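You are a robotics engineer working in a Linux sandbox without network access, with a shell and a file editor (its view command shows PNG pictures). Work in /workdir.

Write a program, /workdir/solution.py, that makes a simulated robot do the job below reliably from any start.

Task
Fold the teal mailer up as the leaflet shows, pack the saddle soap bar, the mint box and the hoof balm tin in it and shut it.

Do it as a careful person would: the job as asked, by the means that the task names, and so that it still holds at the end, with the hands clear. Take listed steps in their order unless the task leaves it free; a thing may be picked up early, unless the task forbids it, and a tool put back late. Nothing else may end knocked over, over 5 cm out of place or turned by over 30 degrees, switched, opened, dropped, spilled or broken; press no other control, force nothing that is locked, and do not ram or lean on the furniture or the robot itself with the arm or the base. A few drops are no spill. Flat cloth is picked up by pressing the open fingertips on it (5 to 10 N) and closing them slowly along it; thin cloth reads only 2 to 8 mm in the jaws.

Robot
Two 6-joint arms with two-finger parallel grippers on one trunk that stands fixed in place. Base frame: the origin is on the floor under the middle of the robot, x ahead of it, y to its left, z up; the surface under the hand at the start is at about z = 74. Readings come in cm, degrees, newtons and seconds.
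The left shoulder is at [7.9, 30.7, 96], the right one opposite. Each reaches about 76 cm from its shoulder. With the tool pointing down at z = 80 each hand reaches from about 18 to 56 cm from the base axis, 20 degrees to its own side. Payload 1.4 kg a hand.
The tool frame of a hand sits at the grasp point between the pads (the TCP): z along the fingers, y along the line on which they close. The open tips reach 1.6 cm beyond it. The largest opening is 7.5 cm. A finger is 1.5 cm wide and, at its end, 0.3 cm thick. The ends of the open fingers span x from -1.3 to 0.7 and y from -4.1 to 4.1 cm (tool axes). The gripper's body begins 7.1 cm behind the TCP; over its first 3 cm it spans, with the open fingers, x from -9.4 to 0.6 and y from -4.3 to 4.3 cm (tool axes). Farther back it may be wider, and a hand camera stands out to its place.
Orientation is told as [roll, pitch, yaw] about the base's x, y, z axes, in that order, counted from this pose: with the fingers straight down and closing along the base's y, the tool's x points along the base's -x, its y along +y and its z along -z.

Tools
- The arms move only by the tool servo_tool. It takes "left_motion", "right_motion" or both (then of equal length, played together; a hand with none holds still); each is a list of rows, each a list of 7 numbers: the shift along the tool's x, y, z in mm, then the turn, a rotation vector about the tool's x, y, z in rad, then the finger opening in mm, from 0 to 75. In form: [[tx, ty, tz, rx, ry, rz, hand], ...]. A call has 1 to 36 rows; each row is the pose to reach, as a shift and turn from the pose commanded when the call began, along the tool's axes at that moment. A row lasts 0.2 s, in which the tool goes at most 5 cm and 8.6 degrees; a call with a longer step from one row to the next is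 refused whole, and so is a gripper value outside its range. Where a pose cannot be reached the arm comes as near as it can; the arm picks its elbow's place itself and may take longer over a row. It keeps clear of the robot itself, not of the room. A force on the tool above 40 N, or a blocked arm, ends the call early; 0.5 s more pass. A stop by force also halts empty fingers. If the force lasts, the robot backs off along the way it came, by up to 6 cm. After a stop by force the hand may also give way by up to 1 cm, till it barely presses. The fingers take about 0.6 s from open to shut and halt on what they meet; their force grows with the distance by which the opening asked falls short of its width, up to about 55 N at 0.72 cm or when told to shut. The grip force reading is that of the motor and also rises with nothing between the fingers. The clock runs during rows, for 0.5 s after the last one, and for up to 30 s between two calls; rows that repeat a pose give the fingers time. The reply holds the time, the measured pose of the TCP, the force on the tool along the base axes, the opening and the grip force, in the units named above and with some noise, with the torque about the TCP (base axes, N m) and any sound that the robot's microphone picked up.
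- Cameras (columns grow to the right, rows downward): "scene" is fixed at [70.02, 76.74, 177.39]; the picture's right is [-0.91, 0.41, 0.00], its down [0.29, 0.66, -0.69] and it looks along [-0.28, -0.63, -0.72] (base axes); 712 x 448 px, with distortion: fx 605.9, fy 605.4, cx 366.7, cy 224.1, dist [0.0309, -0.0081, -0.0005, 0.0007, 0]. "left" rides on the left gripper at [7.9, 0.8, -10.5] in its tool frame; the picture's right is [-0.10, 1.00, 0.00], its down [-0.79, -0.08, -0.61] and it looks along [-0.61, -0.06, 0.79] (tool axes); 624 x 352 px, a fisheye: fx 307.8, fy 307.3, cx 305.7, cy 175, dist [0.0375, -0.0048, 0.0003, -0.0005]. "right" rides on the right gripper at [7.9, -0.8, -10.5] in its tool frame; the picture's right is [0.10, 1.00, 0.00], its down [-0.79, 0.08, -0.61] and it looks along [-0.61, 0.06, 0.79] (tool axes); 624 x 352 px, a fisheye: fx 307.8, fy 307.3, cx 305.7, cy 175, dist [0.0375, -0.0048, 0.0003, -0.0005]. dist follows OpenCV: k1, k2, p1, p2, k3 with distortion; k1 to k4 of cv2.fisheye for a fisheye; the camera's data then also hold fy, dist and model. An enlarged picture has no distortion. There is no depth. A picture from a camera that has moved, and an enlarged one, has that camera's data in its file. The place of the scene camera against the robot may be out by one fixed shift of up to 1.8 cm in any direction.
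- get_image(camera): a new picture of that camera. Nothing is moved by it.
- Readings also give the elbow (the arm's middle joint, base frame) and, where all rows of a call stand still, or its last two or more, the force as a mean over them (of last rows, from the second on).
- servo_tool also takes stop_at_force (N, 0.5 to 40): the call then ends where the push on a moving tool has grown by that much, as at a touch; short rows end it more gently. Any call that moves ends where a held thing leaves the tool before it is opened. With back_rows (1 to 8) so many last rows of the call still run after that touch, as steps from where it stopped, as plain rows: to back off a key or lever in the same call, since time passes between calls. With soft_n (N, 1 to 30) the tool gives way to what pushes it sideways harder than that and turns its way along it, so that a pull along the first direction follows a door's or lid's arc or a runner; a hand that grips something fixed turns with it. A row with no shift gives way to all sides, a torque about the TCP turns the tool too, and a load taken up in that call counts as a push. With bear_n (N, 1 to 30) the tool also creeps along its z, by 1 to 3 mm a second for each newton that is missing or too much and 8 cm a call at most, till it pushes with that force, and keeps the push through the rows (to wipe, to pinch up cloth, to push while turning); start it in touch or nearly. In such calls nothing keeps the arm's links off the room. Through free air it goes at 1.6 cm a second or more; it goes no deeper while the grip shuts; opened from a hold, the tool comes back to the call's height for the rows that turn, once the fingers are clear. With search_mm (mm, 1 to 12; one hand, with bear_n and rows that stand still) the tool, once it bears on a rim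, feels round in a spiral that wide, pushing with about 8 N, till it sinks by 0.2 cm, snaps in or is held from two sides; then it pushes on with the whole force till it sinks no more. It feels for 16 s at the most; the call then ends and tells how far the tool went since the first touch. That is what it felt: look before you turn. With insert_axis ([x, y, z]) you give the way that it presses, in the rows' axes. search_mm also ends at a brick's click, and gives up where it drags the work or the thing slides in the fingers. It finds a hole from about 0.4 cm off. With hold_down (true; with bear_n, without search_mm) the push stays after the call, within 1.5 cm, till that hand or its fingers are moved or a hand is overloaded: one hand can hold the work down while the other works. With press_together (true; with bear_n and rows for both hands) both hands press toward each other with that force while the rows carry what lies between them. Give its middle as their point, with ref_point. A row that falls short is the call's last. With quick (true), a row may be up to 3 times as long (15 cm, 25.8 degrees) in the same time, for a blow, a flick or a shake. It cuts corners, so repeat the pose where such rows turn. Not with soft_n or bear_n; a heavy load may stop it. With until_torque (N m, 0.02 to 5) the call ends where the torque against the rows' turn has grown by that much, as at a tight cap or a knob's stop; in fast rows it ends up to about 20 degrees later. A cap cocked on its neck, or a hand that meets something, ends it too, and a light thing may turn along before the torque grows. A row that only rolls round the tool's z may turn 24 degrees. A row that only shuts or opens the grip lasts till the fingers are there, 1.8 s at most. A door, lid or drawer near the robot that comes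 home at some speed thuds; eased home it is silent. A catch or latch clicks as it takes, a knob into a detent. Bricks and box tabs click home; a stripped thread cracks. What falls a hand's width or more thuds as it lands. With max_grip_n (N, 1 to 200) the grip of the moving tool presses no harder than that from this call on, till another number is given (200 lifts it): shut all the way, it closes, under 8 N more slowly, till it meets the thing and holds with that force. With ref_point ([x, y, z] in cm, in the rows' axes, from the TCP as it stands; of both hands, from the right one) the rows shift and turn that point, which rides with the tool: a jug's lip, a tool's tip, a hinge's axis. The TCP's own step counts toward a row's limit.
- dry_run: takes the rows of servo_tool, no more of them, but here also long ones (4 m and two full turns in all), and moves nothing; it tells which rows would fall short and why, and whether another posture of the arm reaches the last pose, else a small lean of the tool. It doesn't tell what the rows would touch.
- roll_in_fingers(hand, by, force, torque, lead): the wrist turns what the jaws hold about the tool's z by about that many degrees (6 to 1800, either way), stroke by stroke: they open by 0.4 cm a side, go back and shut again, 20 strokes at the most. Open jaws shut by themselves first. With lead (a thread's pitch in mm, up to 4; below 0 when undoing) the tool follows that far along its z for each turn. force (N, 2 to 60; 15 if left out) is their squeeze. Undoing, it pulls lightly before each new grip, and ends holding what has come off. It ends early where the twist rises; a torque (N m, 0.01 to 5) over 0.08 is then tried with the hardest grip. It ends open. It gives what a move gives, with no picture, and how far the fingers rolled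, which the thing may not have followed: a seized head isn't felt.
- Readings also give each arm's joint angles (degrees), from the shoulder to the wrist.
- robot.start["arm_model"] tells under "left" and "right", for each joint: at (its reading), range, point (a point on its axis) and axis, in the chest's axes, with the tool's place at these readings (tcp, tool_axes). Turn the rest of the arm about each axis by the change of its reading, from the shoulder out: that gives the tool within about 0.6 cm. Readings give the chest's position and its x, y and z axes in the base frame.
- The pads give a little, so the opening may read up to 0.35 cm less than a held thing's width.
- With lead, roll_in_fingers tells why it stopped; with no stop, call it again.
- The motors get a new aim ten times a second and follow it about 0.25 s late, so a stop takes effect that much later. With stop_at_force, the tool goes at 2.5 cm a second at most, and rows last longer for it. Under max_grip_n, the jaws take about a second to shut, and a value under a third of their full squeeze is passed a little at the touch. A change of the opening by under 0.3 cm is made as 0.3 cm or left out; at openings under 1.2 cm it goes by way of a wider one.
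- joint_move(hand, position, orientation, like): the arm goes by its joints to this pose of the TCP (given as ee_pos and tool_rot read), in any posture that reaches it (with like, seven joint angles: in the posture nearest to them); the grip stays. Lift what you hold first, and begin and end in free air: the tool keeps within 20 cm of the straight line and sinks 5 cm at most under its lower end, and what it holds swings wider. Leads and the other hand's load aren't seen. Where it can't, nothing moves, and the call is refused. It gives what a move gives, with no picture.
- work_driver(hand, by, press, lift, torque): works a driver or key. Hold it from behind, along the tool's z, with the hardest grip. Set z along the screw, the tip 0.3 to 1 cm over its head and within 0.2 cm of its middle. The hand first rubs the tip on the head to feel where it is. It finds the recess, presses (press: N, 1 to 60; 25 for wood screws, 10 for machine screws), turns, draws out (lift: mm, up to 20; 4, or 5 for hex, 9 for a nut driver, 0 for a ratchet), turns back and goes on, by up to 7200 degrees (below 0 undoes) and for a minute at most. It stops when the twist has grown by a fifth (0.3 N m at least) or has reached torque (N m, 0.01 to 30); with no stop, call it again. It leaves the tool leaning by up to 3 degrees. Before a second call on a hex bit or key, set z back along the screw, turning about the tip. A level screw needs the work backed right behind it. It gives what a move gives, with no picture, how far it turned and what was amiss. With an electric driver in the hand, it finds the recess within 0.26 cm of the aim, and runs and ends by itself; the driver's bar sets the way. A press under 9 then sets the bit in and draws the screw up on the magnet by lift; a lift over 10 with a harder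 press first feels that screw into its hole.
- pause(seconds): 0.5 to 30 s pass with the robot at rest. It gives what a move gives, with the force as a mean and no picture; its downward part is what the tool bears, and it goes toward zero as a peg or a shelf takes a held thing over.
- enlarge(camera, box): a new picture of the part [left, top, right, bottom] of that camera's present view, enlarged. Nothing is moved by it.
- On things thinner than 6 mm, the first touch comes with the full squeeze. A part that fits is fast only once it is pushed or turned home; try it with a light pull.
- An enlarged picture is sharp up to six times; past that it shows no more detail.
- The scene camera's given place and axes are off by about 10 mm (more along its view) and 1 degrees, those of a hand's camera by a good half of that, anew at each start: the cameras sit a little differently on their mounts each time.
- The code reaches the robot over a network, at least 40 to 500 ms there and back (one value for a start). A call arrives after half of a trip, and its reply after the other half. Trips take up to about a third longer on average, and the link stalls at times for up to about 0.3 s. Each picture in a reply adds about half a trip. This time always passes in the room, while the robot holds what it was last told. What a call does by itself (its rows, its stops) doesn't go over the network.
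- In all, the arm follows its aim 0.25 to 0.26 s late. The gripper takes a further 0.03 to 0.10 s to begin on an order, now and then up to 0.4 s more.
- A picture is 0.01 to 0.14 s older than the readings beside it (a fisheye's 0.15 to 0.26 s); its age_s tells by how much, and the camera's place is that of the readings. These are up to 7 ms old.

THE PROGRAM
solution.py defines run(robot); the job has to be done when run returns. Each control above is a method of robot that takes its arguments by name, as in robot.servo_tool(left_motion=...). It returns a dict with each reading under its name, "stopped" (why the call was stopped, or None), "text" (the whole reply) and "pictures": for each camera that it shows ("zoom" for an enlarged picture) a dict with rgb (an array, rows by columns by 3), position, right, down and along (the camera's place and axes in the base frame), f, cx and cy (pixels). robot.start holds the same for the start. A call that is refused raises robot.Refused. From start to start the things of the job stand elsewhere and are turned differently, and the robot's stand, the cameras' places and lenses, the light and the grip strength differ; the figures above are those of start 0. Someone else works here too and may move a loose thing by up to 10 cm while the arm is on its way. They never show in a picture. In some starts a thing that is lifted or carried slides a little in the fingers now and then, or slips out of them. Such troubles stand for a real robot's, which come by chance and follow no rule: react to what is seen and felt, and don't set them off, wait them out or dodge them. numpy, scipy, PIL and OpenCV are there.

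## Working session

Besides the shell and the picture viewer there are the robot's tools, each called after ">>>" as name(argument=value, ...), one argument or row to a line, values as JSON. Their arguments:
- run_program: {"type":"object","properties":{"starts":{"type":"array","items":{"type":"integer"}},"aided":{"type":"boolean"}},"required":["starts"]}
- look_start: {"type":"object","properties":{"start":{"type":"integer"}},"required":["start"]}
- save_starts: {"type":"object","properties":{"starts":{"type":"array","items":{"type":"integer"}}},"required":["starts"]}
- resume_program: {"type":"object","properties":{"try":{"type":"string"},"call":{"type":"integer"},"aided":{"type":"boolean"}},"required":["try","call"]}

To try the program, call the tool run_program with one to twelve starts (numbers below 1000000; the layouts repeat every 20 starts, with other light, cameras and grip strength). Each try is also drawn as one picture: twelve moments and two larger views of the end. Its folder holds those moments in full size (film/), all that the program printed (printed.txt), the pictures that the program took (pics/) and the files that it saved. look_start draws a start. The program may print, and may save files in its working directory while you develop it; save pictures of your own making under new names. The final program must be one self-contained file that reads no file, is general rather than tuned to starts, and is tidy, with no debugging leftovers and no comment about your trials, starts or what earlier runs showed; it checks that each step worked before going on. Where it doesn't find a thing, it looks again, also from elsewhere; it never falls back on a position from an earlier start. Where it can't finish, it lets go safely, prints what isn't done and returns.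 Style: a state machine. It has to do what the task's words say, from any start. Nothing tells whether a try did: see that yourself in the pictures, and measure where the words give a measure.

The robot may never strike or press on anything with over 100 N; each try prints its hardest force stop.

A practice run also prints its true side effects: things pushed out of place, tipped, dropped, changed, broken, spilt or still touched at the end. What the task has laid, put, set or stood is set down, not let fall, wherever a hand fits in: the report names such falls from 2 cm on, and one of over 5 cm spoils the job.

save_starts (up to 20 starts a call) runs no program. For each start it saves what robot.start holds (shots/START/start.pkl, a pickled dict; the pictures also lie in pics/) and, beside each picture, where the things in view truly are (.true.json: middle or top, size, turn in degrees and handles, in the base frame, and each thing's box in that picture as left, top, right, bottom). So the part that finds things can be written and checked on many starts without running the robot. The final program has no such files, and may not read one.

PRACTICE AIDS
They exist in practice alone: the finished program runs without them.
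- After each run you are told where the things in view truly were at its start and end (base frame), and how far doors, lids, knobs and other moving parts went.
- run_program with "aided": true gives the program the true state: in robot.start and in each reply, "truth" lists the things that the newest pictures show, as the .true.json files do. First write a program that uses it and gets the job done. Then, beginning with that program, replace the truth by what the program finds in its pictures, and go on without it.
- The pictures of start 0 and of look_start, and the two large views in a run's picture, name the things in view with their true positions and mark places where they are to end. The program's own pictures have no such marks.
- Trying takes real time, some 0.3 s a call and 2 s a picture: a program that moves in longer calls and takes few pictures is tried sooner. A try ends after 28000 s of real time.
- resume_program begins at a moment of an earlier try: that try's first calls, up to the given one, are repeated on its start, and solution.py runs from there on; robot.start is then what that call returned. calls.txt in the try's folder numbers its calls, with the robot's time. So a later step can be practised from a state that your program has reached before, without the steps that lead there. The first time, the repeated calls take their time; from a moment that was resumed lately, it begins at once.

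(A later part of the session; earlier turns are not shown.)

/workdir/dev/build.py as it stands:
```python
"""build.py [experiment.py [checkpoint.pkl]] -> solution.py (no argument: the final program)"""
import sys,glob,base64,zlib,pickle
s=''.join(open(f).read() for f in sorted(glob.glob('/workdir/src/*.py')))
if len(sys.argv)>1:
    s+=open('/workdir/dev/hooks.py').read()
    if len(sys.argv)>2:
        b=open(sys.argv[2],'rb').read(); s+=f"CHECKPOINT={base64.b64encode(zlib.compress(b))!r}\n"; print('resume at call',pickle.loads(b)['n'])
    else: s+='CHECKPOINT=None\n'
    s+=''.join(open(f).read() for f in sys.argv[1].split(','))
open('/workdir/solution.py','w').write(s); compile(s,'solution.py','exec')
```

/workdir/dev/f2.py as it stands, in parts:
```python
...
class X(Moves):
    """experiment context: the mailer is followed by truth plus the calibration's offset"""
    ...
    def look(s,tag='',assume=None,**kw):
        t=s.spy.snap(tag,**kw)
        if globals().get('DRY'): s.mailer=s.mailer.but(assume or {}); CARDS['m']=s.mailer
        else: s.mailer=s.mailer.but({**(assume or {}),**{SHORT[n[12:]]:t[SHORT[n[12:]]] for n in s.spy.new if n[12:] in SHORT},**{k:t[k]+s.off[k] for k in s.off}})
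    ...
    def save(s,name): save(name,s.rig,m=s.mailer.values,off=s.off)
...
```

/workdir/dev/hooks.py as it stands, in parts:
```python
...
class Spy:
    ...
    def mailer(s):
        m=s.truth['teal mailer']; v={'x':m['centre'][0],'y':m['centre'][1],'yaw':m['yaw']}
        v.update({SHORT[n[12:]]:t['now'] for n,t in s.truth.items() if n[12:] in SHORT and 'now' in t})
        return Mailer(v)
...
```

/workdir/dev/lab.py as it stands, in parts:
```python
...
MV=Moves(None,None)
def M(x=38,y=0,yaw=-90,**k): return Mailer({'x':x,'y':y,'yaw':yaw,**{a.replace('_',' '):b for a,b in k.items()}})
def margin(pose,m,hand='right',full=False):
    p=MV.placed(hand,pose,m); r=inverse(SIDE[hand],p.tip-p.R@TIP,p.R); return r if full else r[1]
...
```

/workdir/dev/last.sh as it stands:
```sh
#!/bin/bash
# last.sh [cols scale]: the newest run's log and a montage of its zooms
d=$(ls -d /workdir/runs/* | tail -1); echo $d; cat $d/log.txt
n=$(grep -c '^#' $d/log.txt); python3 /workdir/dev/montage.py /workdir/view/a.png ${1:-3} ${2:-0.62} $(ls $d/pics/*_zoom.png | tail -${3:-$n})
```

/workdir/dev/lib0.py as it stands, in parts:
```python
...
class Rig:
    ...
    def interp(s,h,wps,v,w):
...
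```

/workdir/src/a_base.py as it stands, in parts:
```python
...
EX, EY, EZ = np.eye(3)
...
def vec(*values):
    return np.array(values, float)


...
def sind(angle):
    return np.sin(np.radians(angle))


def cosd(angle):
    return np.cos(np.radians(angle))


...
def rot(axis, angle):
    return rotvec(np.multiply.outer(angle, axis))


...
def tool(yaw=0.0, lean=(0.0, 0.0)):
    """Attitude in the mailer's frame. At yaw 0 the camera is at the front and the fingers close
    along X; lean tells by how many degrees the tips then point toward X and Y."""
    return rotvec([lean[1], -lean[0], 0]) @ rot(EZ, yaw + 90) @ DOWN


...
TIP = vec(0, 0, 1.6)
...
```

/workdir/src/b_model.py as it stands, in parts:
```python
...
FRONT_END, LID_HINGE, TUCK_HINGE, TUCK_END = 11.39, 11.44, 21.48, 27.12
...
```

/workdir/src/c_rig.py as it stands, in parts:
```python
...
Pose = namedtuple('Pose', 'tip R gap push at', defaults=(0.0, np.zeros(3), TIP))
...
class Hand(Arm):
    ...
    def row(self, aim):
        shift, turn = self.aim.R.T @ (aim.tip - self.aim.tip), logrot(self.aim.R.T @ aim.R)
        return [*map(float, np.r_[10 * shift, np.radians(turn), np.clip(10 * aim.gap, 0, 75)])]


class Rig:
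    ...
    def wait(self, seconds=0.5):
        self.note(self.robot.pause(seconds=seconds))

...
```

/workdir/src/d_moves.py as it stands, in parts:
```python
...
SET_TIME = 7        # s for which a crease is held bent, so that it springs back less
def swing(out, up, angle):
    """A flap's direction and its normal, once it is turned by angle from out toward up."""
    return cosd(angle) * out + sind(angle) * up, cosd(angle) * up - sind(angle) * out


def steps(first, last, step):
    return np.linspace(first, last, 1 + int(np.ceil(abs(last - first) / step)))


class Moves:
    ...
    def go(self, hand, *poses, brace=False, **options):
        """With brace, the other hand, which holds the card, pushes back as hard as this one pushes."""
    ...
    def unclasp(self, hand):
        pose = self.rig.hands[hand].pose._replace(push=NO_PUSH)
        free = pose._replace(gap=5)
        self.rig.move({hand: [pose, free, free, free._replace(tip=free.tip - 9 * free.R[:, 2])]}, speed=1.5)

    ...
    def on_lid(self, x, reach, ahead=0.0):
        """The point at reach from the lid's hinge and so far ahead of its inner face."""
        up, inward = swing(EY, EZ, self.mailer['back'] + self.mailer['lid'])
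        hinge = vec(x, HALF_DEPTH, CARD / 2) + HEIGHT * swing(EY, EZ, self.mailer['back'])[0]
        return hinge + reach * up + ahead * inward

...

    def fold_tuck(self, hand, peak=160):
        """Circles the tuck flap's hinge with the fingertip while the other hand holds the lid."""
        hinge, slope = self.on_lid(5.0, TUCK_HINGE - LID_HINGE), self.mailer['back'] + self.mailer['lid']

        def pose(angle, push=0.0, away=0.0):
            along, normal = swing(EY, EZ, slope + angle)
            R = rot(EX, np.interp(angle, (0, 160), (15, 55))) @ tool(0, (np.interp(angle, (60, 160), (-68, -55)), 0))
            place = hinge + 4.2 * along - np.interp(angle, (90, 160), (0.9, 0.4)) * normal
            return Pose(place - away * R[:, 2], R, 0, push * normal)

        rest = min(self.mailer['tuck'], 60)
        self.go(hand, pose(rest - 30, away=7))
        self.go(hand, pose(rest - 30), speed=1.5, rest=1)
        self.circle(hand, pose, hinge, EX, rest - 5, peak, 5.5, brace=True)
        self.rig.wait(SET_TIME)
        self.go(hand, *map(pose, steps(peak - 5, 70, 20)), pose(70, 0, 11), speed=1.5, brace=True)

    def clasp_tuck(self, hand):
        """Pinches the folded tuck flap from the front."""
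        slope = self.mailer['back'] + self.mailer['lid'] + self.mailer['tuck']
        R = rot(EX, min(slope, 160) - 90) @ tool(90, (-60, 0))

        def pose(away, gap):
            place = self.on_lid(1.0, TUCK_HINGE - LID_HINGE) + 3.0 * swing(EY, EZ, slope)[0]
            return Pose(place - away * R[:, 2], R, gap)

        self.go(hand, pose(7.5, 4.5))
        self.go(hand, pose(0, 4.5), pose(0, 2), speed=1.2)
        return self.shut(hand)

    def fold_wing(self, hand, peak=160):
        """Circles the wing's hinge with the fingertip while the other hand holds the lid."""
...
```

```bash
cd /workdir
cat > /tmp/t1.py <<'E'
exec(open('/workdir/dev/lab.py').read())
for slope in (50,65,80):
  m=M(38.5,0,-91,back=90,front=90,lid=slope-90); MV.mailer=m
  hinge=MV.on_lid(5.3,TUCK_HINGE-LID_HINGE)
  for flare in (1,-1):
    print('slope',slope,'flare out' if flare>0 else 'flare in')
    for a in (0,30,60,90,120,140,155):
        along,normal=swing(EY,EZ,slope+a); row=[]
        for d in (-30,-20,-10,0,10,20,30,40):
            z=-EX*cosd(d)-along*sind(d); x=-flare*(along*cosd(d)-EX*sind(d)); R=np.stack([x,np.cross(z,x),z],1)
            p=Pose(hinge+3.3*along,R,0.)
            q,mg=margin(p,m,'right',True); q2,mg2=margin(p,m,'left',True)
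            row.append(f'{min(mg,mg2):4.0f}({q[3]:3.0f},{q[5]:4.0f})')
        print(f'{a:4d}',' '.join(row))
E
python3 /tmp/t1.py
```

```text
slope 50 flare out
   0  -31(-119,  78)  -22(-110,  75)   -8(-95,  68)    5(-57,  40)    6( 42, -31)  -15( 97, -59)  -27(107, -66)  -37(112, -69)
  30  -50(-138,  72)  -44(-131,  68)  -29(-114,  54)    5(-61,  10)   10(  9, -39)   19( 39, -56)   14( 55, -62)    6( 67, -64)
  60  -67(-155,  71)  -65(-152,  64)  -50(-133,  40)    6(-68, -20)   14(-22, -52)   25( -3, -61)   36(  8, -64)   47( 16, -64)
  90  -83(-171,  75)  -87(-174,  67)  -72(-151,  26)    7(-77, -50)   18(-54, -67)   30(-44, -71)   40(-38, -72)   40(-32, -72)
 120 -103(-191,  86) -119(-207,  82) -110(-173,  22)    2(-86, -80)    3(-85, -84)    1(-87, -85)   -0(-88, -85)    0(-88, -85)
 140  -59(146,  94)  -38(121,  98)  -40( 45, 158)   -2(-90,-100)  -14(-102, -96)  -21(-109, -95)  -27(-115, -95)  -30(-118, -95)
 155  -35(115, 100)  -14( 94, 107)  -42( 24, 160)   -4(-92,-115)  -23(-111,-105)  -32(-120,-102)  -39(-127,-102)  -42(-130,-102)
slope 50 flare in
   0  -38(-126,-110)  -32(-120,-111)  -21(-108,-117)  -22(-77,-140)  -26( 27, 144)    2( 76, 113)  -23(101, 105)  -27(114, 103)
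  30  -47(-135,-117)  -43(-131,-121)  -32(-119,-132)  -52(-76,-170)  -17( -1, 135)    3( 32, 115)   10( 47, 108)   12( 58, 106)
  60  -41(-127,-119)  -50(-138,-126)  -42(-127,-146)  -42(-75, 160)   -5(-26, 123)    7( -6, 111)   11(  4, 107)   12( 12, 106)
  90  -68(-154,-113)  -61(-144,-122)  -51(-134,-159)  -12(-73, 130)    9(-49, 109)   15(-42, 103)   17(-38, 101)   17(-34, 101)
 120 -101(-188, -97)  -99(-185,-101)  -76(-145,-162)    5(-72, 100)   15(-72,  95)   13(-75,  93)   10(-78,  93)    6(-82,  93)
 140  -59(146, -83)  -56(141, -79)  -31( 61, -18)    5(-72,  80)    3(-85,  85)   -6(-94,  87)  -13(-101,  87)  -20(-108,  87)
 155  -42(127, -74)  -35(118, -65)    2( 40, -17)    5(-72,  65)   -6(-94,  78)  -18(-106,  82)  -27(-115,  83)  -34(-122,  82)
slope 65 flare out
   0  -44(-132,  74)  -36(-123,  70)  -20(-107,  60)    5(-60,  25)    8( 21, -32)   11( 59, -55)   -2( 81, -62)  -14(101, -65)
  30  -63(-151,  70)  -58(-144,  64)  -41(-125,  45)    6(-65,  -5)   12( -8, -44)   22( 16, -57)   32( 29, -61)   36( 39, -62)
  60  -81(-169,  71)  -80(-166,  62)  -62(-142,  30)    7(-73, -35)   16(-38, -58)   28(-23, -65)   40(-13, -66)   50( -5, -66)
  90 -102(-190,  79) -106(-193,  71)  -86(-158,  13)    5(-83, -65)   18(-70, -75)   22(-66, -77)   26(-62, -78)   26(-57, -77)
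 120  -53(136,  92)  -39(124,  94)  -61( 22,-179)   -4(-92, -95)  -12(-100, -93)  -19(-107, -93)  -23(-111, -93)  -26(-114, -93)
 140  -25(107, 101)   -8( 89, 109)  -49( 13, 167)   -6(-94,-115)  -26(-114,-105)  -35(-123,-103)  -42(-130,-102)  -46(-134,-103)
 155   -3( 85, 106)    3( 65, 115)  -41(  4, 159)  -12(-95,-130)  -32(-120,-114)  -43(-131,-109)  -49(-137,-109)  -53(-141,-109)
slope 65 flare in
   0  -47(-135,-115)  -42(-129,-117)  -30(-117,-126)  -37(-79,-155)  -24(  8, 142)    2( 49, 116)   10( 67, 108)    3( 80, 106)
  30  -55(-143,-120)  -52(-139,-125)  -40(-126,-141)  -57(-78, 175)  -12(-16, 130)    4( 11, 114)    9( 24, 109)   10( 34, 108)
  60  -53(-138,-118)  -60(-148,-127)  -50(-133,-155)  -27(-77, 145)    1(-40, 117)   10(-25, 108)   13(-17, 105)   13(-10, 105)
  90  -83(-169,-107)  -76(-159,-117)  -63(-140,-169)    3(-75, 115)   15(-63, 102)   19(-60,  99)   20(-59,  98)   20(-58,  98)
 120  -66(153, -86)  -64(150, -84)  -43( 39,   1)    6(-74,  85)    4(-84,  88)   -3(-91,  88)  -10(-98,  88)  -16(-104,  88)
 140  -42(128, -73)  -35(113, -63)    2( 29, -11)    6(-74,  65)   -8(-96,  78)  -20(-108,  81)  -29(-117,  82)  -37(-125,  82)
 155  -26(111, -66)   -1( 78, -56)    4( 20, -18)    6(-74,  50)  -17(-105,  70)  -31(-119,  76)  -40(-128,  78)  -48(-136,  78)
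slope 80 flare out
   0  -58(-146,  71)  -50(-137,  66)  -33(-118,  51)    6(-64,  10)   10(  2, -36)   19( 32, -53)   29( 48, -59)   20( 60, -61)
  30  -77(-164,  69)  -72(-158,  61)  -53(-135,  35)    7(-70, -20)   15(-25, -49)   26( -5, -59)   37(  7, -61)   49( 16, -62)
  60  -97(-185,  73)  -97(-182,  63)  -74(-150,  16)    8(-80, -50)   19(-55, -66)   31(-44, -70)   31(-36, -70)   32(-29, -69)
  90 -125(-213,  85) -129(-217,  80) -107(-151, -18)   -3(-91, -80)   -1(-89, -84)   -2(-90, -85)   -2(-90, -85)   -1(-89, -84)
 120  -24(108, 100)  -10( 91, 108)  -61( -0,-179)  -10(-98,-110)  -27(-115,-102)  -36(-124,-101)  -43(-131,-101)  -47(-135,-101)
 140    3( 79, 107)    1( 59, 117)  -46( -5, 164)  -12(-99,-130)  -36(-124,-114)  -47(-135,-110)  -53(-141,-110)  -57(-145,-111)
 155    8( 59, 110)   -2( 39, 120)  -36(-11, 154)  -27(-97,-145)  -40(-128,-123)  -51(-139,-117)  -57(-145,-115)  -60(-148,-115)
slope 80 flare in
   0  -56(-144,-119)  -51(-138,-123)  -39(-125,-135)  -52(-82,-170)  -21( -9, 139)    0( 25, 118)    7( 42, 111)   10( 53, 108)
  30  -63(-151,-122)  -62(-148,-129)  -49(-133,-151)  -42(-81, 160)   -7(-32, 125)    5(-10, 113)    9(  2, 109)   10( 11, 108)
  60  -66(-151,-116)  -72(-160,-127)  -59(-139,-167)  -12(-79, 130)    8(-55, 110)   14(-45, 104)   15(-40, 103)   15(-34, 103)
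  90  -99(-186, -98)  -96(-181,-104)  -82(-137, 165)    6(-78, 100)   11(-77,  95)    9(-79,  94)    6(-82,  93)    3(-85,  94)
 120  -48(134, -75)  -33(109, -65)    1( 18,   1)    6(-77,  70)   -9(-97,  80)  -20(-108,  83)  -29(-117,  83)  -37(-125,  83)
 140  -14( 94, -64)    8( 69, -53)    5( 11, -13)    6(-77,  50)  -21(-108,  70)  -35(-123,  76)  -45(-133,  77)  -52(-140,  77)
 155   13( 68, -60)   14( 48, -50)    7(  3, -22)    6(-77,  35)  -29(-116,  62)  -44(-132,  71)  -53(-141,  74)  -59(-147,  74)
```

```bash
cd /workdir; python3 - <<'E'
s=open('src/d_moves.py').read()
a=s.index("    def fold_tuck("); b=s.index("    def clasp_tuck(")
s=s[:a]+'''    def fold_tuck(self, hand, peak=160, press=5.5):
        """From above, one fingertip leads the tuck flap over and down, and the other backs the lid.
        The other hand holds the lid, which still gives a little."""
        hinge, slope = self.on_lid(-1.5, TUCK_HINGE - LID_HINGE), self.mailer['back'] + self.mailer['lid']

        def pose(angle, load=1.0, rise=0.0):
            along, normal = swing(EY, EZ, slope + angle)
            place = hinge + 4.5 * along - np.interp(angle, (20, 90), (0.6, 0.15)) * normal + rise * EZ
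            gap = min(hinge[1] - place[1] + np.interp(angle, (100, 135), (1.5, 0.2)), 6.2) if angle > 95 else 6.2
            place = place - np.interp(angle, (0, 30, 80, 120), (0, 0.9, 0.9, 0)) * load * EY
            push = press * normal if angle < 100 else -np.interp(angle, (100, 130), (1.1, 1.6)) * press * EZ
            return Pose(place, tool(90, (-30, 0)), gap, load * push, TIP + gap / 2 * EY)

        rest = min(self.mailer['tuck'], 60)
        self.go(hand, pose(rest - 25, 0, 4))
        self.go(hand, pose(rest - 25, 0), speed=1.2, rest=1)
        for a, b in ((rest - 5, 50), (60, 95), (105, 130), (140, peak)):
            self.go(hand, *map(pose, steps(a, b, 10)), speed=0.7, rest=2)
        self.rig.wait(SET_TIME)
        self.go(hand, *(pose(angle, 0) for angle in steps(peak - 10, 75, 15)), pose(75, 0, 5), speed=1.5)

'''+s[b:]
open('src/d_moves.py','w').write(s)
E
cat > dev/g38.py <<'E'
@logged
def run(robot):
    x=X(robot); tr=dict(at=(0,5,13),half=12); x.look(assume={'back':91})
    x.go('left',Pose(vec(14,4,26),tool(70,(-30,0)),6))
    x.trace=tr; x.fold_tuck('left'); x.look('tuck',{'tuck':97},**tr); x.save('tucked')
    x.go('left',Pose(vec(14,4,26),tool(50,(-40,0)),0),Pose(vec(20,7,16),tool(10,(-65,0)),0))
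    x.fold_wing('left'); x.look('wing',{'left wing':93},**tr); x.trace=None; x.save('left_flaps')
E
cat > dev/short.sh <<'E'
#!/bin/bash
/workdir/dev/last.sh "$@" | sed -E 's/ (lfe|lbe|rfe|rbe|lo|ro|lt|rt|li|ri)[=~][0-9]+//g'
E
chmod +x dev/short.sh
python3 dev/build.py dev/f2.py,dev/g38.py runs/066_start7/ck_lid_held.pkl; CARDS='lid,right wing,back' python3 dev/dry.py
```

```text
resume at call 213
time 2
sol.Setback: a pose is out of reachrun:1061 reach 2.5@7/8 l [ 16.  33.  54.  86.  61. -55.]
fold_tuck:938 reach -23.4@7/8 l [ 31.  62.  14.  89.  64. -59.]
```

```bash
cd /workdir; cat > /tmp/t1.py <<'E'
exec(open('/workdir/dev/lab.py').read())
for slope in (80,95):
 for X in (-1.5,1.5):
  m=M(39,-1,-92,back=90,front=90,lid=slope-90); MV.mailer=m
  hinge=MV.on_lid(X,TUCK_HINGE-LID_HINGE)
  for a in (-20,60,160):
    along,normal=swing(EY,EZ,slope+a); print('slope',slope,'X',X,'a',a)
    for ly in (0,10,20,30):
        row=[]
        for lx in (-30,-40,-50,-60):
            R=rot(EX,ly)@tool(90,(lx,0)); p=Pose(hinge+4.5*along-.5*normal,R,6.2,at=TIP+3.1*EY)
            q,mg=margin(p,m,'left',True); row.append(f'{mg:4.0f}({q[2]:3.0f},{q[3]:3.0f},{q[4]:3.0f},{q[5]:4.0f})')
        print(f'{ly:4d}',' '.join(row))
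E
python3 /tmp/t1.py
```

```text
slope 80 X -1.5 a -20
   0  -14( 14, 86, 64, -57)   -4( 14, 80, 55, -57)    5( 44, 59, 45, -56)   15( 61, 42, 36, -53)
  10   -0( 29, 71, 69, -57)    9( 51, 54, 60, -58)   18( 64, 41, 49, -57)   26( 75, 28, 39, -55)
  20   14( 60, 48, 75, -58)   23( 71, 37, 64, -59)   31( 79, 27, 54, -59)   38( 86, 16, 43, -58)
  30   29( 77, 31, 81, -60)   37( 85, 22, 69, -61)   44( 92, 13, 58, -62)   44( 96,  3, 46, -61)
slope 80 X -1.5 a 60
   0    5( 45, 70, 65, -54)   16( 62, 56, 56, -54)   26( 74, 43, 47, -52)   35( 85, 28, 37, -49)
  10   19( 65, 53, 71, -54)   29( 77, 42, 61, -54)   38( 87, 30, 51, -54)   39( 95, 17, 41, -52)
  20   32( 81, 39, 77, -55)   42( 90, 29, 67, -56)   51( 98, 18, 56, -56)   43(104,  7, 45, -55)
  30   46( 94, 25, 84, -56)   55(101, 16, 73, -58)   59(108,  6, 61, -59)   47(112, -4, 49, -58)
slope 80 X -1.5 a 160
   0   15( 60, 55, 65, -54)   25( 73, 42, 56, -54)   35( 83, 30, 46, -53)   35( 92, 16, 37, -49)
  10   29( 77, 39, 71, -54)   39( 87, 28, 61, -55)   47( 95, 17, 51, -54)   39(101,  4, 41, -52)
  20   43( 91, 25, 77, -55)   52( 99, 15, 67, -56)   54(105,  4, 56, -56)   43(110, -7, 45, -55)
  30   57(103, 11, 83, -57)   60(109,  1, 72, -58)   59(115, -8, 61, -59)   47(118,-19, 49, -58)
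slope 80 X 1.5 a -20
   0  -10( 14, 88, 63, -60)   -1( 25, 77, 54, -61)    8( 49, 60, 44, -60)   17( 63, 45, 34, -58)
  10    5( 43, 66, 68, -60)   13( 58, 53, 58, -61)   21( 68, 43, 48, -61)   28( 77, 31, 37, -59)
  20   19( 66, 46, 73, -61)   27( 76, 37, 62, -62)   34( 83, 28, 51, -63)   38( 89, 18, 40, -61)
  30   34( 83, 30, 79, -62)   42( 90, 22, 67, -64)   48( 95, 14, 55, -65)   41( 99,  5, 43, -64)
slope 80 X 1.5 a 60
   0   10( 53, 68, 64, -57)   20( 67, 56, 55, -57)   29( 78, 45, 45, -57)   33( 87, 32, 35, -54)
  10   24( 72, 52, 70, -57)   33( 81, 42, 60, -58)   42( 90, 32, 49, -58)   37( 97, 21, 39, -56)
  20   38( 86, 38, 75, -57)   47( 94, 29, 65, -59)   52(101, 20, 54, -59)   40(106,  9, 42, -58)
  30   52( 99, 24, 81, -59)   57(105, 16, 70, -61)   56(111,  7, 58, -62)   44(115, -2, 46, -61)
slope 80 X 1.5 a 160
   0   20( 67, 53, 64, -57)   29( 77, 43, 55, -58)   38( 86, 32, 45, -57)   33( 94, 20, 35, -55)
  10   34( 83, 38, 69, -57)   43( 91, 28, 59, -58)   47( 98, 19, 49, -58)   37(104,  7, 39, -56)
  20   49( 96, 24, 75, -58)   57(103, 15, 64, -59)   51(108,  5, 53, -60)   40(113, -5, 42, -59)
  30   59(108, 10, 81, -59)   57(114,  1, 70, -61)   56(118, -8, 58, -62)   44(121,-17, 46, -62)
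slope 95 X -1.5 a -20
   0   -3( 14, 87, 65, -55)    7( 47, 64, 55, -55)   17( 63, 50, 46, -54)   28( 76, 35, 37, -51)
  10   10( 53, 60, 70, -55)   20( 67, 48, 61, -56)   29( 78, 36, 51, -55)   38( 87, 23, 41, -53)
  20   24( 72, 44, 76, -56)   33( 82, 33, 66, -57)   42( 90, 23, 55, -57)   42( 97, 12, 44, -56)
  30   38( 86, 29, 82, -58)   47( 94, 20, 71, -59)   55(101, 10, 60, -60)   46(106,  0, 48, -59)
slope 95 X -1.5 a 60
   0   17( 64, 60, 66, -51)   28( 77, 48, 57, -51)   39( 88, 35, 48, -50)   36( 97, 21, 38, -47)
  10   30( 78, 47, 72, -51)   41( 89, 35, 62, -52)   51( 98, 24, 53, -52)   41(106, 11, 43, -49)
  20   43( 91, 34, 79, -52)   53(100, 24, 69, -54)   56(107, 13, 58, -54)   45(114,  1, 47, -53)
  30   56(102, 21, 86, -54)   62(110, 12, 75, -56)   59(116,  2, 63, -57)   49(121, -9, 51, -56)
slope 95 X -1.5 a 160
   0   21( 68, 50, 65, -53)   31( 80, 38, 56, -53)   41( 89, 26, 47, -52)   36( 98, 12, 38, -48)
  10   35( 83, 36, 71, -53)   45( 92, 25, 62, -54)   50(100, 14, 52, -53)   40(106,  1, 42, -51)
  20   48( 96, 22, 78, -54)   58(103, 12, 67, -55)   55(110,  1, 57, -55)   44(115,-10, 46, -54)
  30   62(107,  9, 84, -56)   61(114, -1, 73, -57)   56(119,-11, 62, -58)   48(122,-22, 50, -58)
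slope 95 X 1.5 a -20
   0    1( 34, 79, 64, -58)   10( 54, 64, 54, -59)   20( 67, 52, 45, -58)   29( 78, 38, 35, -56)
  10   15( 60, 58, 69, -58)   24( 72, 48, 59, -59)   32( 81, 38, 49, -59)   36( 89, 26, 38, -57)
  20   29( 78, 43, 75, -59)   38( 86, 33, 64, -60)   45( 93, 24, 53, -61)   40( 99, 14, 42, -60)
  30   44( 92, 28, 80, -60)   52( 99, 20, 69, -62)   55(104, 11, 57, -63)   43(108,  2, 45, -62)
slope 95 X 1.5 a 60
   0   22( 70, 59, 65, -55)   32( 81, 49, 55, -55)   42( 90, 38, 46, -55)   34( 99, 25, 36, -52)
  10   35( 84, 46, 71, -55)   45( 93, 36, 61, -56)   48(101, 26, 50, -56)   38(108, 14, 40, -54)
  20   49( 96, 33, 77, -55)   59(104, 24, 66, -57)   53(111, 14, 55, -57)   42(116,  4, 44, -56)
  30   61(107, 21, 84, -57)   59(114, 12, 72, -59)   55(120,  3, 60, -60)   46(124, -7, 48, -60)
slope 95 X 1.5 a 160
   0   26( 74, 49, 64, -56)   35( 84, 39, 55, -57)   43( 92, 28, 45, -56)   34(100, 16, 36, -53)
  10   40( 88, 35, 70, -56)   49( 96, 25, 60, -57)   48(103, 15, 50, -57)   37(109,  4, 39, -55)
  20   55(101, 21, 76, -57)   60(108, 12, 65, -58)   52(113,  2, 54, -59)   41(117, -8, 43, -58)
  30   60(112,  7, 82, -58)   57(118, -2, 71, -60)   53(122,-10, 59, -61)   45(125,-20, 47, -61)
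```

```bash
cd /workdir; python3 - <<'E'
s=open('src/d_moves.py').read()
a=s.index("    def fold_tuck("); b=s.index("    def clasp_tuck(")
s=s[:a]+'''    def fold_tuck(self, hand, peak=160, press=5.5):
        """From above, one fingertip leads the tuck flap over and down, and the other backs the lid.
        The other hand holds the lid, which still gives a little."""
        hinge, slope = self.on_lid(0, TUCK_HINGE - LID_HINGE), self.mailer['back'] + self.mailer['lid']

        def pose(angle, load=1.0, rise=0.0):
            along, normal = swing(EY, EZ, slope + angle)
            R = rot(EX, np.interp(angle, (0, 70), (16, 0))) @ tool(90, (-46, 0))
            place = hinge + 4.5 * along - np.interp(angle, (20, 90), (0.6, 0.15)) * normal + rise * EZ
            gap = min(hinge[1] - place[1] + np.interp(angle, (100, 135), (1.5, 0.2)), 6.2) if angle > 95 else 6.2
            place = place - np.interp(angle, (0, 30, 80, 120), (0, 0.9, 0.9, 0)) * load * EY
            push = press * normal if angle < 100 else -np.interp(angle, (100, 130), (1.1, 1.6)) * press * EZ
            return Pose(place, R, gap, load * push, TIP + gap / 2 * EY)

        rest = min(self.mailer['tuck'], 60)
        self.go(hand, pose(rest - 25, 0, 3))
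        self.go(hand, pose(rest - 25, 0), speed=1.2, rest=1)
        for a, b in ((rest - 5, 50), (60, 95), (105, 130), (140, peak)):
            self.go(hand, *map(pose, steps(a, b, 10)), speed=0.7, rest=2)
        self.rig.wait(SET_TIME)
        self.go(hand, *(pose(angle, 0) for angle in steps(peak - 10, 75, 15)), pose(75, 0, 3), speed=1.5)

'''+s[b:]
open('src/d_moves.py','w').write(s)
E
cat > dev/g38.py <<'E'
@logged
def run(robot):
    x=X(robot); tr=dict(at=(0,5,13),half=12); x.look(assume={'back':91})
    x.go('left',Pose(vec(14,2,24),tool(70,(-45,16)),6))
    x.trace=tr; x.fold_tuck('left'); x.look('tuck',{'tuck':97},**tr); x.save('tucked')
    x.go('left',Pose(vec(16,4,23),tool(50,(-50,0)),0),Pose(vec(20,7,16),tool(10,(-65,0)),0))
    x.fold_wing('left'); x.look('wing',{'left wing':93},**tr); x.trace=None; x.save('left_flaps')
E
python3 dev/build.py dev/f2.py,dev/g38.py runs/066_start7/ck_lid_held.pkl; CARDS='lid,right wing,back' python3 dev/dry.py
```

```text
resume at call 213
time 50
okfold_tuck:942 card 0.1@2/5 lfinger/lid
fold_tuck:944 card 0.2@3/11 lfinger/lid
run:1064 reach 2.6@17/18 l [ -6.  59.  55.  85.  27. -31.]
```

>>> resume_program(
  try="066_start7",
  call=213,
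  aided=true,
)

```text
start 7: the program ran to its end; ended at 545 s after 33 calls; force stops 0; side effects: prize box lid is still touched; prize box right dust is still touched; picture: runs/070_start7/film.png
truly, at the start (base frame, cm): teal mailer middle [38.3, -1.0, 74.1], turned -90.0 degrees; saddle soap bar middle [64.7, 21.2, 74.9], turned -48.0 degrees; teal mailer inside top [38.7, -1.0, 74.3], turned -90.0 degrees; mint box middle [52.5, 30.1, 74.8], turned 78.0 degrees; hoof balm tin middle [36.5, -51.7, 74.9], turned 162.0 degrees; teal mailer right front ear middle [30.0, -12.2, 74.1], turned to -0.0 degrees (shut 90.0, open 0.0); teal mailer right outer wall middle [38.2, -13.5, 74.1], turned to -0.0 degrees (shut 90.0, open 0.0); teal mailer right wall top middle [38.2, -17.0, 74.1], turned to -0.0 degrees (shut 90.0, open 0.0); teal mailer left front ear middle [30.2, 10.3, 74.1], turned to -0.0 degrees (shut 90.0, open 0.0); teal mailer front wall middle [30.0, -1.0, 74.1], turned to 0.0 degrees (shut 90.0, open 0.0); teal mailer right inner wall middle [38.2, -20.4, 74.1], turned to -0.0 degrees (shut 90.0, open 0.0); teal mailer left outer wall middle [38.3, 11.5, 74.1], turned to -0.0 degrees (shut 90.0, open 0.0); teal mailer left wall top middle [38.3, 15.0, 74.1], turned to -0.0 degrees (shut 90.0, open 0.0); teal mailer left inner wall middle [38.4, 18.4, 74.1], turned to -0.0 degrees (shut 90.0, open 0.0); teal mailer right back ear middle [46.4, -12.3, 74.1], turned to 0.0 degrees (shut 90.0, open 0.0); teal mailer left back ear middle [46.5, 10.2, 74.1], turned to 0.0 degrees (shut 90.0, open 0.0)
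truly, at the end (base frame, cm): teal mailer middle [39.4, -1.5, 74.2], turned -94.0 degrees; saddle soap bar middle [64.7, 21.2, 74.9], turned -48.0 degrees; teal mailer inside top [39.8, -1.5, 74.3], turned -94.0 degrees; mint box middle [52.5, 30.1, 74.8], turned 78.0 degrees; hoof balm tin middle [36.5, -51.7, 74.9], turned 162.0 degrees; teal mailer right lid wing middle [44.4, -12.4, 85.4], turned to 3.5 degrees (shut 90.0, open 0.0); teal mailer lid middle [45.4, -1.9, 85.4], turned to -10.4 degrees (shut 90.0, open 0.0); teal mailer right wall top middle [38.8, -10.5, 80.5], turned to 80.9 degrees (shut 90.0, open 0.0); teal mailer right back ear middle [41.6, -10.7, 77.1], turned to 89.5 degrees (shut 90.0, open 0.0); teal mailer tuck flap middle [44.5, -1.9, 92.5], turned to 47.6 degrees (shut 90.0, open 0.0); teal mailer right inner wall middle [38.8, -10.1, 77.5], turned to 98.3 degrees (shut 90.0, open 0.0); teal mailer right outer wall middle [38.7, -10.8, 77.3], turned to 89.6 degrees (shut 90.0, open 0.0); teal mailer back wall middle [44.6, -1.9, 77.3], turned to 90.4 degrees (shut 90.0, open 0.0); teal mailer left lid wing middle [43.8, 6.3, 85.8], turned to 91.5 degrees (shut 90.0, open 0.0); teal mailer right front ear middle [35.9, -10.2, 77.1], turned to 89.5 degrees (shut 90.0, open 0.0); teal mailer left wall top middle [40.1, 7.5, 80.5], turned to 94.8 degrees (shut 90.0, open 0.0)
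truly, parts that move: teal mailer right front ear turns from 90 (shut) to 0 (open) degrees: -0 at the start, -0 to 89.5 on the way, 89.5 at the end; teal mailer right outer wall turns from 90 (shut) to 0 (open) degrees: -0 at the start, -0 to 89.6 on the way, 89.6 at the end; teal mailer right wall top turns from 90 (shut) to 0 (open) degrees: -0 at the start, -0 to 80.9 on the way, 80.9 at the end; teal mailer left front ear turns from 90 (shut) to 0 (open) degrees: -0 at the start, -0 to -0 on the way, -0 at the end; teal mailer front wall turns from 90 (shut) to 0 (open) degrees: 0 at the start, 0 to 90.3 on the way, 90.3 at the end; teal mailer right inner wall turns from 90 (shut) to 0 (open) degrees: -0 at the start, -0 to 98.3 on the way, 98.3 at the end; teal mailer left outer wall turns from 90 (shut) to 0 (open) degrees: -0 at the start, -0 to 89.6 on the way, 89.6 at the end; teal mailer left wall top turns from 90 (shut) to 0 (open) degrees: -0 at the start, -0 to 94.8 on the way, 94.8 at the end
```

```bash
cd /workdir; dev/short.sh 4 0.52 12
```

```text
/workdir/runs/070_start7
#214 t486  M(39.1,-1.1,-94) tilt0 front~90 back~89 lid=-11 tuck=-1 rw=4 ? front,back
#219 t497 l[-0.1  3.6 19.8] e[-0.1  0.3 -0.2] g6.27/0 M(38.2,-0.9,-92) tilt0 front=90 back=91 lid=-10 tuck=46 rw=4 ? 
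#221 t501 l[ 0.4  0.7 15.4] e[ 0.4 -1.1 -1.5] g6.33/1 M(38.8,-1.1,-94) tilt0 front~90 back=91 lid=-10 tuck=58 rw=3 ? front
#223 t503 l[ 0.9  1.9 12.9] e[ 0.9 -0.9 -1.3] g4.71/25 M(38.7,-1.1,-94) tilt0 front~90 back=91 lid=-12 tuck=68 rw=4 ? front
#225 t506 l[ 1.   3.4 12.6] e[ 1.  -1.   0.1] g4.71/50 M(38.7,-1.0,-95) tilt8 front~90 back=91 lid=-3 tuck=68 rw=4 ? front
#228 t517 tuck M(39.3,-1.2,-94) tilt0 front=90 back=90 lid=-10 tuck=48 rw=4 ? 
saved tucked call 228
#233 t527 l[11.8  4.7 11.7] e[-0.3 -0.3 -0.2] g0.00/40 M(38.4,-1.0,-93) tilt1 front~90 back~90 lid=-13 tuck=48 lw=15 rw=5 ? front,back
#235 t529 l[10.9  2.8 12. ] e[ 0.1 -0.2 -0.3] g0.00/39 M(38.0,-0.8,-92) tilt1 front~90 back~90 lid=-14 tuck=48 lw=45 rw=5 ? front,back
#237 t531 l[ 8.8  1.8 12.3] e[ 0.  -0.3 -0.2] g0.00/39 M(38.4,-1.1,-93) tilt1 front~90 back~90 lid=-12 tuck=48 lw=86 rw=4 ? front,back
#239 t532 l[ 6.7  2.2 12.3] e[ 0.  -0.1 -0.1] g0.00/40 M(38.8,-1.2,-94) tilt0 front~90 back~90 lid=-11 tuck=48 lw=115 rw=4 ? front,back
#241 t534 l[ 5.6  3.6 11.7] e[ 0.5  0.1 -0.5] g0.00/39 M(39.3,-1.4,-95) tilt0 front~90 back~90 lid=-11 tuck=48 lw=136 rw=3 ? front,back
#243 t536 l[ 4.8  4.6 11.9] e[ 0.3  0.3 -0.2] g0.00/40 M(39.5,-1.4,-95) tilt0 front~90 back~90 lid=-10 tuck=48 lw=157 rw=3 ? front,back
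#246 t545 wing M(39.5,-1.5,-94) tilt0 front~90 back=90 lid=-10 tuck=48 lw=92 rw=4 ? front
saved left_flaps call 246
```

View /workdir/view/a.png

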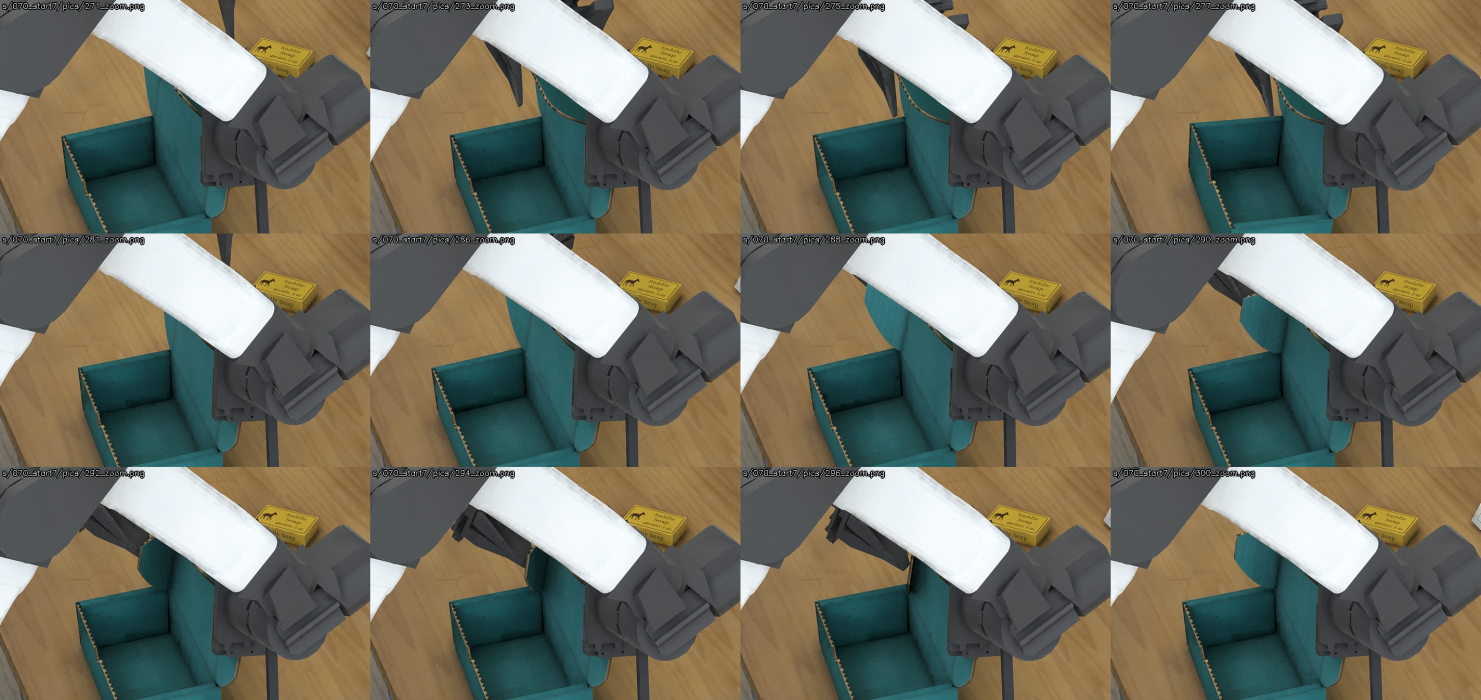

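```bash
cd /workdir
python3 - <<'E'
s=open('src/d_moves.py').read()
s=s.replace('''            place = hinge + 4.5 * along - np.interp(angle, (20, 90), (0.6, 0.15)) * normal + rise * EZ
''','''            place = hinge + 4.1 * along - np.interp(angle, (20, 90), (0.6, 0.15)) * normal + rise * EZ
''')
s=s.replace('''            place = place - np.interp(angle, (0, 30, 80, 120), (0, 0.9, 0.9, 0)) * load * EY
            push = press * normal if angle < 100 else -np.interp(angle, (100, 130), (1.1, 1.6)) * press * EZ
            return Pose(place, R, gap, load * push, TIP + gap / 2 * EY)
''','''            push = load * press * (normal if angle < 100 else -np.interp(angle, (100, 130), (1.1, 1.6)) * EZ)
            return Pose(place + 0.16 * push[1] * EY, R, gap, push, TIP + gap / 2 * EY)
''')
s=s.replace("for a, b in ((rest - 5, 50), (60, 95), (105, 130), (140, peak)):","for a, b in ((rest - 5, 50), (60, 75), (85, 98), (108, 120), (130, 140), (150, peak)):")
open('src/d_moves.py','w').write(s)
E
cat > dev/g38.py <<'E'
@logged
def run(robot):
    x=X(robot); tr=dict(at=(0,5,13),half=12); x.look(assume={'back':91})
    x.go('left',Pose(vec(14,2,24),tool(70,(-45,16)),6))
    x.trace=tr; x.fold_tuck('left'); x.look('tuck',{'tuck':97},**tr); x.save('tucked')
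    x.go('left',Pose(vec(16,4,23),tool(50,(-50,0)),0),Pose(vec(20,7,16),tool(10,(-65,10)),0)); x.trace=None
    x.fold_wing('left'); x.look('wing',{'left wing':93},**tr); x.save('left_flaps')
    print(x.clasp_tuck('left')); x.look('tuck held',**tr); x.unclasp('right'); x.look('swap',**tr); x.save('swap')
    x.go('right',Pose(vec(24,7,15),tool(45,(-66,10)),0))
    x.trace=tr; x.fold_wing('right'); x.look('wing',{'right wing':93},**tr); x.unclasp('left'); x.look('free',**tr); x.save('flaps')
E
python3 dev/build.py dev/f2.py,dev/g38.py runs/066_start7/ck_lid_held.pkl; CARDS='lid,right wing,back' python3 dev/dry.py
```

```text
resume at call 213
time 90
okfold_tuck:941 card 0.2@1/4 lfinger/lid
fold_tuck:941 card 0.2@0/4 lfinger/lid
fold_tuck:943 card 0.1@1/11 lfinger/lid
unclasp:661 card -0.0@0/10 rfinger/right wing
```

>>> resume_program(
  try="066_start7",
  call=213,
  aided=true,
)

```text
start 7: the program ran to its end; ended at 590 s after 54 calls; force stops 0; side effects: none; picture: runs/071_start7/film.png
truly, at the start (base frame, cm): teal mailer middle [38.3, -1.0, 74.1], turned -90.0 degrees; saddle soap bar middle [64.7, 21.2, 74.9], turned -48.0 degrees; teal mailer inside top [38.7, -1.0, 74.3], turned -90.0 degrees; mint box middle [52.5, 30.1, 74.8], turned 78.0 degrees; hoof balm tin middle [36.5, -51.7, 74.9], turned 162.0 degrees; teal mailer right front ear middle [30.0, -12.2, 74.1], turned to -0.0 degrees (shut 90.0, open 0.0); teal mailer right outer wall middle [38.2, -13.5, 74.1], turned to -0.0 degrees (shut 90.0, open 0.0); teal mailer right wall top middle [38.2, -17.0, 74.1], turned to -0.0 degrees (shut 90.0, open 0.0); teal mailer left front ear middle [30.2, 10.3, 74.1], turned to -0.0 degrees (shut 90.0, open 0.0);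 teal mailer front wall middle [30.0, -1.0, 74.1], turned to 0.0 degrees (shut 90.0, open 0.0); teal mailer right inner wall middle [38.2, -20.4, 74.1], turned to -0.0 degrees (shut 90.0, open 0.0); teal mailer left outer wall middle [38.3, 11.5, 74.1], turned to -0.0 degrees (shut 90.0, open 0.0); teal mailer left wall top middle [38.3, 15.0, 74.1], turned to -0.0 degrees (shut 90.0, open 0.0); teal mailer left inner wall middle [38.4, 18.4, 74.1], turned to -0.0 degrees (shut 90.0, open 0.0); teal mailer right back ear middle [46.4, -12.3, 74.1], turned to 0.0 degrees (shut 90.0, open 0.0); teal mailer left back ear middle [46.5, 10.2, 74.1], turned to 0.0 degrees (shut 90.0, open 0.0)
truly, at the end (base frame, cm): teal mailer middle [39.1, -1.2, 74.1], turned -92.0 degrees; saddle soap bar middle [64.7, 21.2, 74.9], turned -48.0 degrees; mint box middle [52.5, 30.1, 74.8], turned 78.0 degrees; hoof balm tin middle [36.5, -51.7, 74.9], turned 162.0 degrees; teal mailer left lid wing middle [44.9, 9.1, 85.4], turned to -3.1 degrees (shut 90.0, open 0.0); teal mailer tuck flap middle [41.7, -1.3, 90.9], turned to 80.8 degrees (shut 90.0, open 0.0); teal mailer right lid wing middle [43.4, -11.8, 85.4], turned to 11.3 degrees (shut 90.0, open 0.0); teal mailer left wall top middle [39.5, 7.9, 80.4], turned to 94.7 degrees (shut 90.0, open 0.0); teal mailer right wall top middle [38.7, -10.2, 80.5], turned to 80.9 degrees (shut 90.0, open 0.0); teal mailer lid middle [44.3, -1.4, 85.4], turned to -1.6 degrees (shut 90.0, open 0.0); teal mailer right outer wall middle [38.7, -10.5, 77.3], turned to 89.6 degrees (shut 90.0, open 0.0); teal mailer right front ear middle [35.9, -10.0, 77.1], turned to 89.5 degrees (shut 90.0, open 0.0); teal mailer right inner wall middle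 [38.7, -9.8, 77.5], turned to 98.3 degrees (shut 90.0, open 0.0); teal mailer left outer wall middle [39.5, 8.2, 77.3], turned to 89.6 degrees (shut 90.0, open 0.0); teal mailer left inner wall middle [39.5, 7.5, 77.3], turned to 84.6 degrees (shut 90.0, open 0.0); teal mailer right back ear middle [41.6, -10.3, 77.1], turned to 89.5 degrees (shut 90.0, open 0.0)
truly, parts that move: teal mailer right front ear turns from 90 (shut) to 0 (open) degrees: -0 at the start, -0 to 89.5 on the way, 89.5 at the end; teal mailer right outer wall turns from 90 (shut) to 0 (open) degrees: -0 at the start, -0 to 89.6 on the way, 89.6 at the end; teal mailer right wall top turns from 90 (shut) to 0 (open) degrees: -0 at the start, -0 to 80.9 on the way, 80.9 at the end; teal mailer left front ear turns from 90 (shut) to 0 (open) degrees: -0 at the start, -0 to -0 on the way, -0 at the end; teal mailer front wall turns from 90 (shut) to 0 (open) degrees: 0 at the start, 0 to 90.3 on the way, 90.3 at the end; teal mailer right inner wall turns from 90 (shut) to 0 (open) degrees: -0 at the start, -0 to 98.3 on the way, 98.3 at the end; teal mailer left outer wall turns from 90 (shut) to 0 (open) degrees: -0 at the start, -0 to 89.6 on the way, 89.6 at the end; teal mailer left wall top turns from 90 (shut) to 0 (open) degrees: -0 at the start, -0 to 94.8 on the way, 94.7 at the end
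```

```bash
cd /workdir; dev/short.sh 4 0.52 12
```

```text
/workdir/runs/071_start7
#214 t486  M(39.1,-1.1,-94) tilt0 front~90 back~89 lid=-11 tuck=-1 rw=4 ? front,back
#219 t497 l[-0.   4.1 19.8] e[-0.   0.3  0.1] g6.27/0 M(38.1,-0.9,-92) tilt1 front=90 back=91 lid=-11 tuck=38 rw=4 ? 
#221 t499 l[-0.2  2.7 18.1] e[-0.2 -0.1 -0.1] g6.30/0 M(38.2,-0.9,-92) tilt0 front=90 back=91 lid=-11 tuck=78 rw=4 ? 
#223 t502 l[ 0.4  1.4 15.5] e[ 0.4 -1.3 -1.1] g5.61/0 M(38.4,-0.9,-93) tilt0 front~90 back=91 lid=-11 tuck=115 rw=3 ? front
#225 t504 l[ 0.7  1.7 14. ] e[ 0.7 -1.2 -1. ] g4.65/1 M(38.6,-1.0,-93) tilt1 front~90 back=91 lid=-9 tuck=130 rw=3 ? front
#227 t506 l[ 0.6  2.7 13.9] e[ 0.6 -0.9  0.1] g3.54/9 M(38.7,-1.1,-93) tilt4 front~90 back=91 lid=-4 tuck=135 rw=3 ? front
#229 t508 l[ 0.4  4.3 13.6] e[ 0.4 -0.3  0.7] g2.70/24 M(39.0,-1.2,-93) tilt19 front~90 back=90 lid=16 tuck=138 rw=2 ? front
#232 t519 tuck M(38.7,-1.3,-94) tilt10 front=90 back=90 lid=1 tuck=72 rw=3 ? 
saved tucked call 232
#243 t543 wing M(38.8,-1.4,-94) tilt8 front~90 back=90 lid=-2 tuck=72 lw=-3 rw=4 ? front
saved left_flaps call 243
0.21
#247 t556 tuck held M(38.9,-1.4,-94) tilt7 front~90 back=90 lid=-2 tuck=81 lw=-3 rw=4 ? front
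#249 t560 swap M(38.8,-1.4,-94) tilt7 front=90 back=90 lid=-2 tuck=81 lw=-3 rw=8 ? 
saved swap call 249
#254 t569 r[11.6  2.9 11.7] e[-0.3 -0.7 -0.1] g0.00/38 M(39.2,-0.9,-92) tilt9 front=90 back~90 lid=-1 tuck=82 lw=-3 rw=11 ? back
#256 t571 r[ 9.7  1.1 11.9] e[-0.2 -0.6 -0.1] g0.00/39 M(39.2,-1.0,-92) tilt9 front=90 back~90 lid=-1 tuck=82 lw=-3 rw=11 ? back
#258 t573 r[ 7.3  1.1 12.1] e[-0.2 -0.2  0.1] g0.00/38 M(39.2,-1.0,-92) tilt9 front=90 back~90 lid=-1 tuck=82 lw=-3 rw=11 ? back
#260 t575 r[ 5.5  2.6 12.1] e[-0.   0.4  0.2] g0.00/38 M(39.2,-1.0,-92) tilt9 front=90 back~90 lid=-1 tuck=82 lw=-3 rw=11 ? back
#262 t577 r[ 4.6  4.2 12.3] e[0.  0.6 0.4] g0.00/39 M(39.2,-1.1,-92) tilt9 front=90 back=90 lid=-1 tuck=82 lw=-3 rw=11 ? 
#265 t586 wing M(39.2,-1.2,-92) tilt9 front=90 back=90 lid=-1 tuck=81 lw=-3 rw=11 ? 
#267 t589 free M(39.1,-1.2,-92) tilt0 front~90 back~90 lid=-2 tuck=81 lw=-3 rw=11 ? front,back
saved flaps call 267
```

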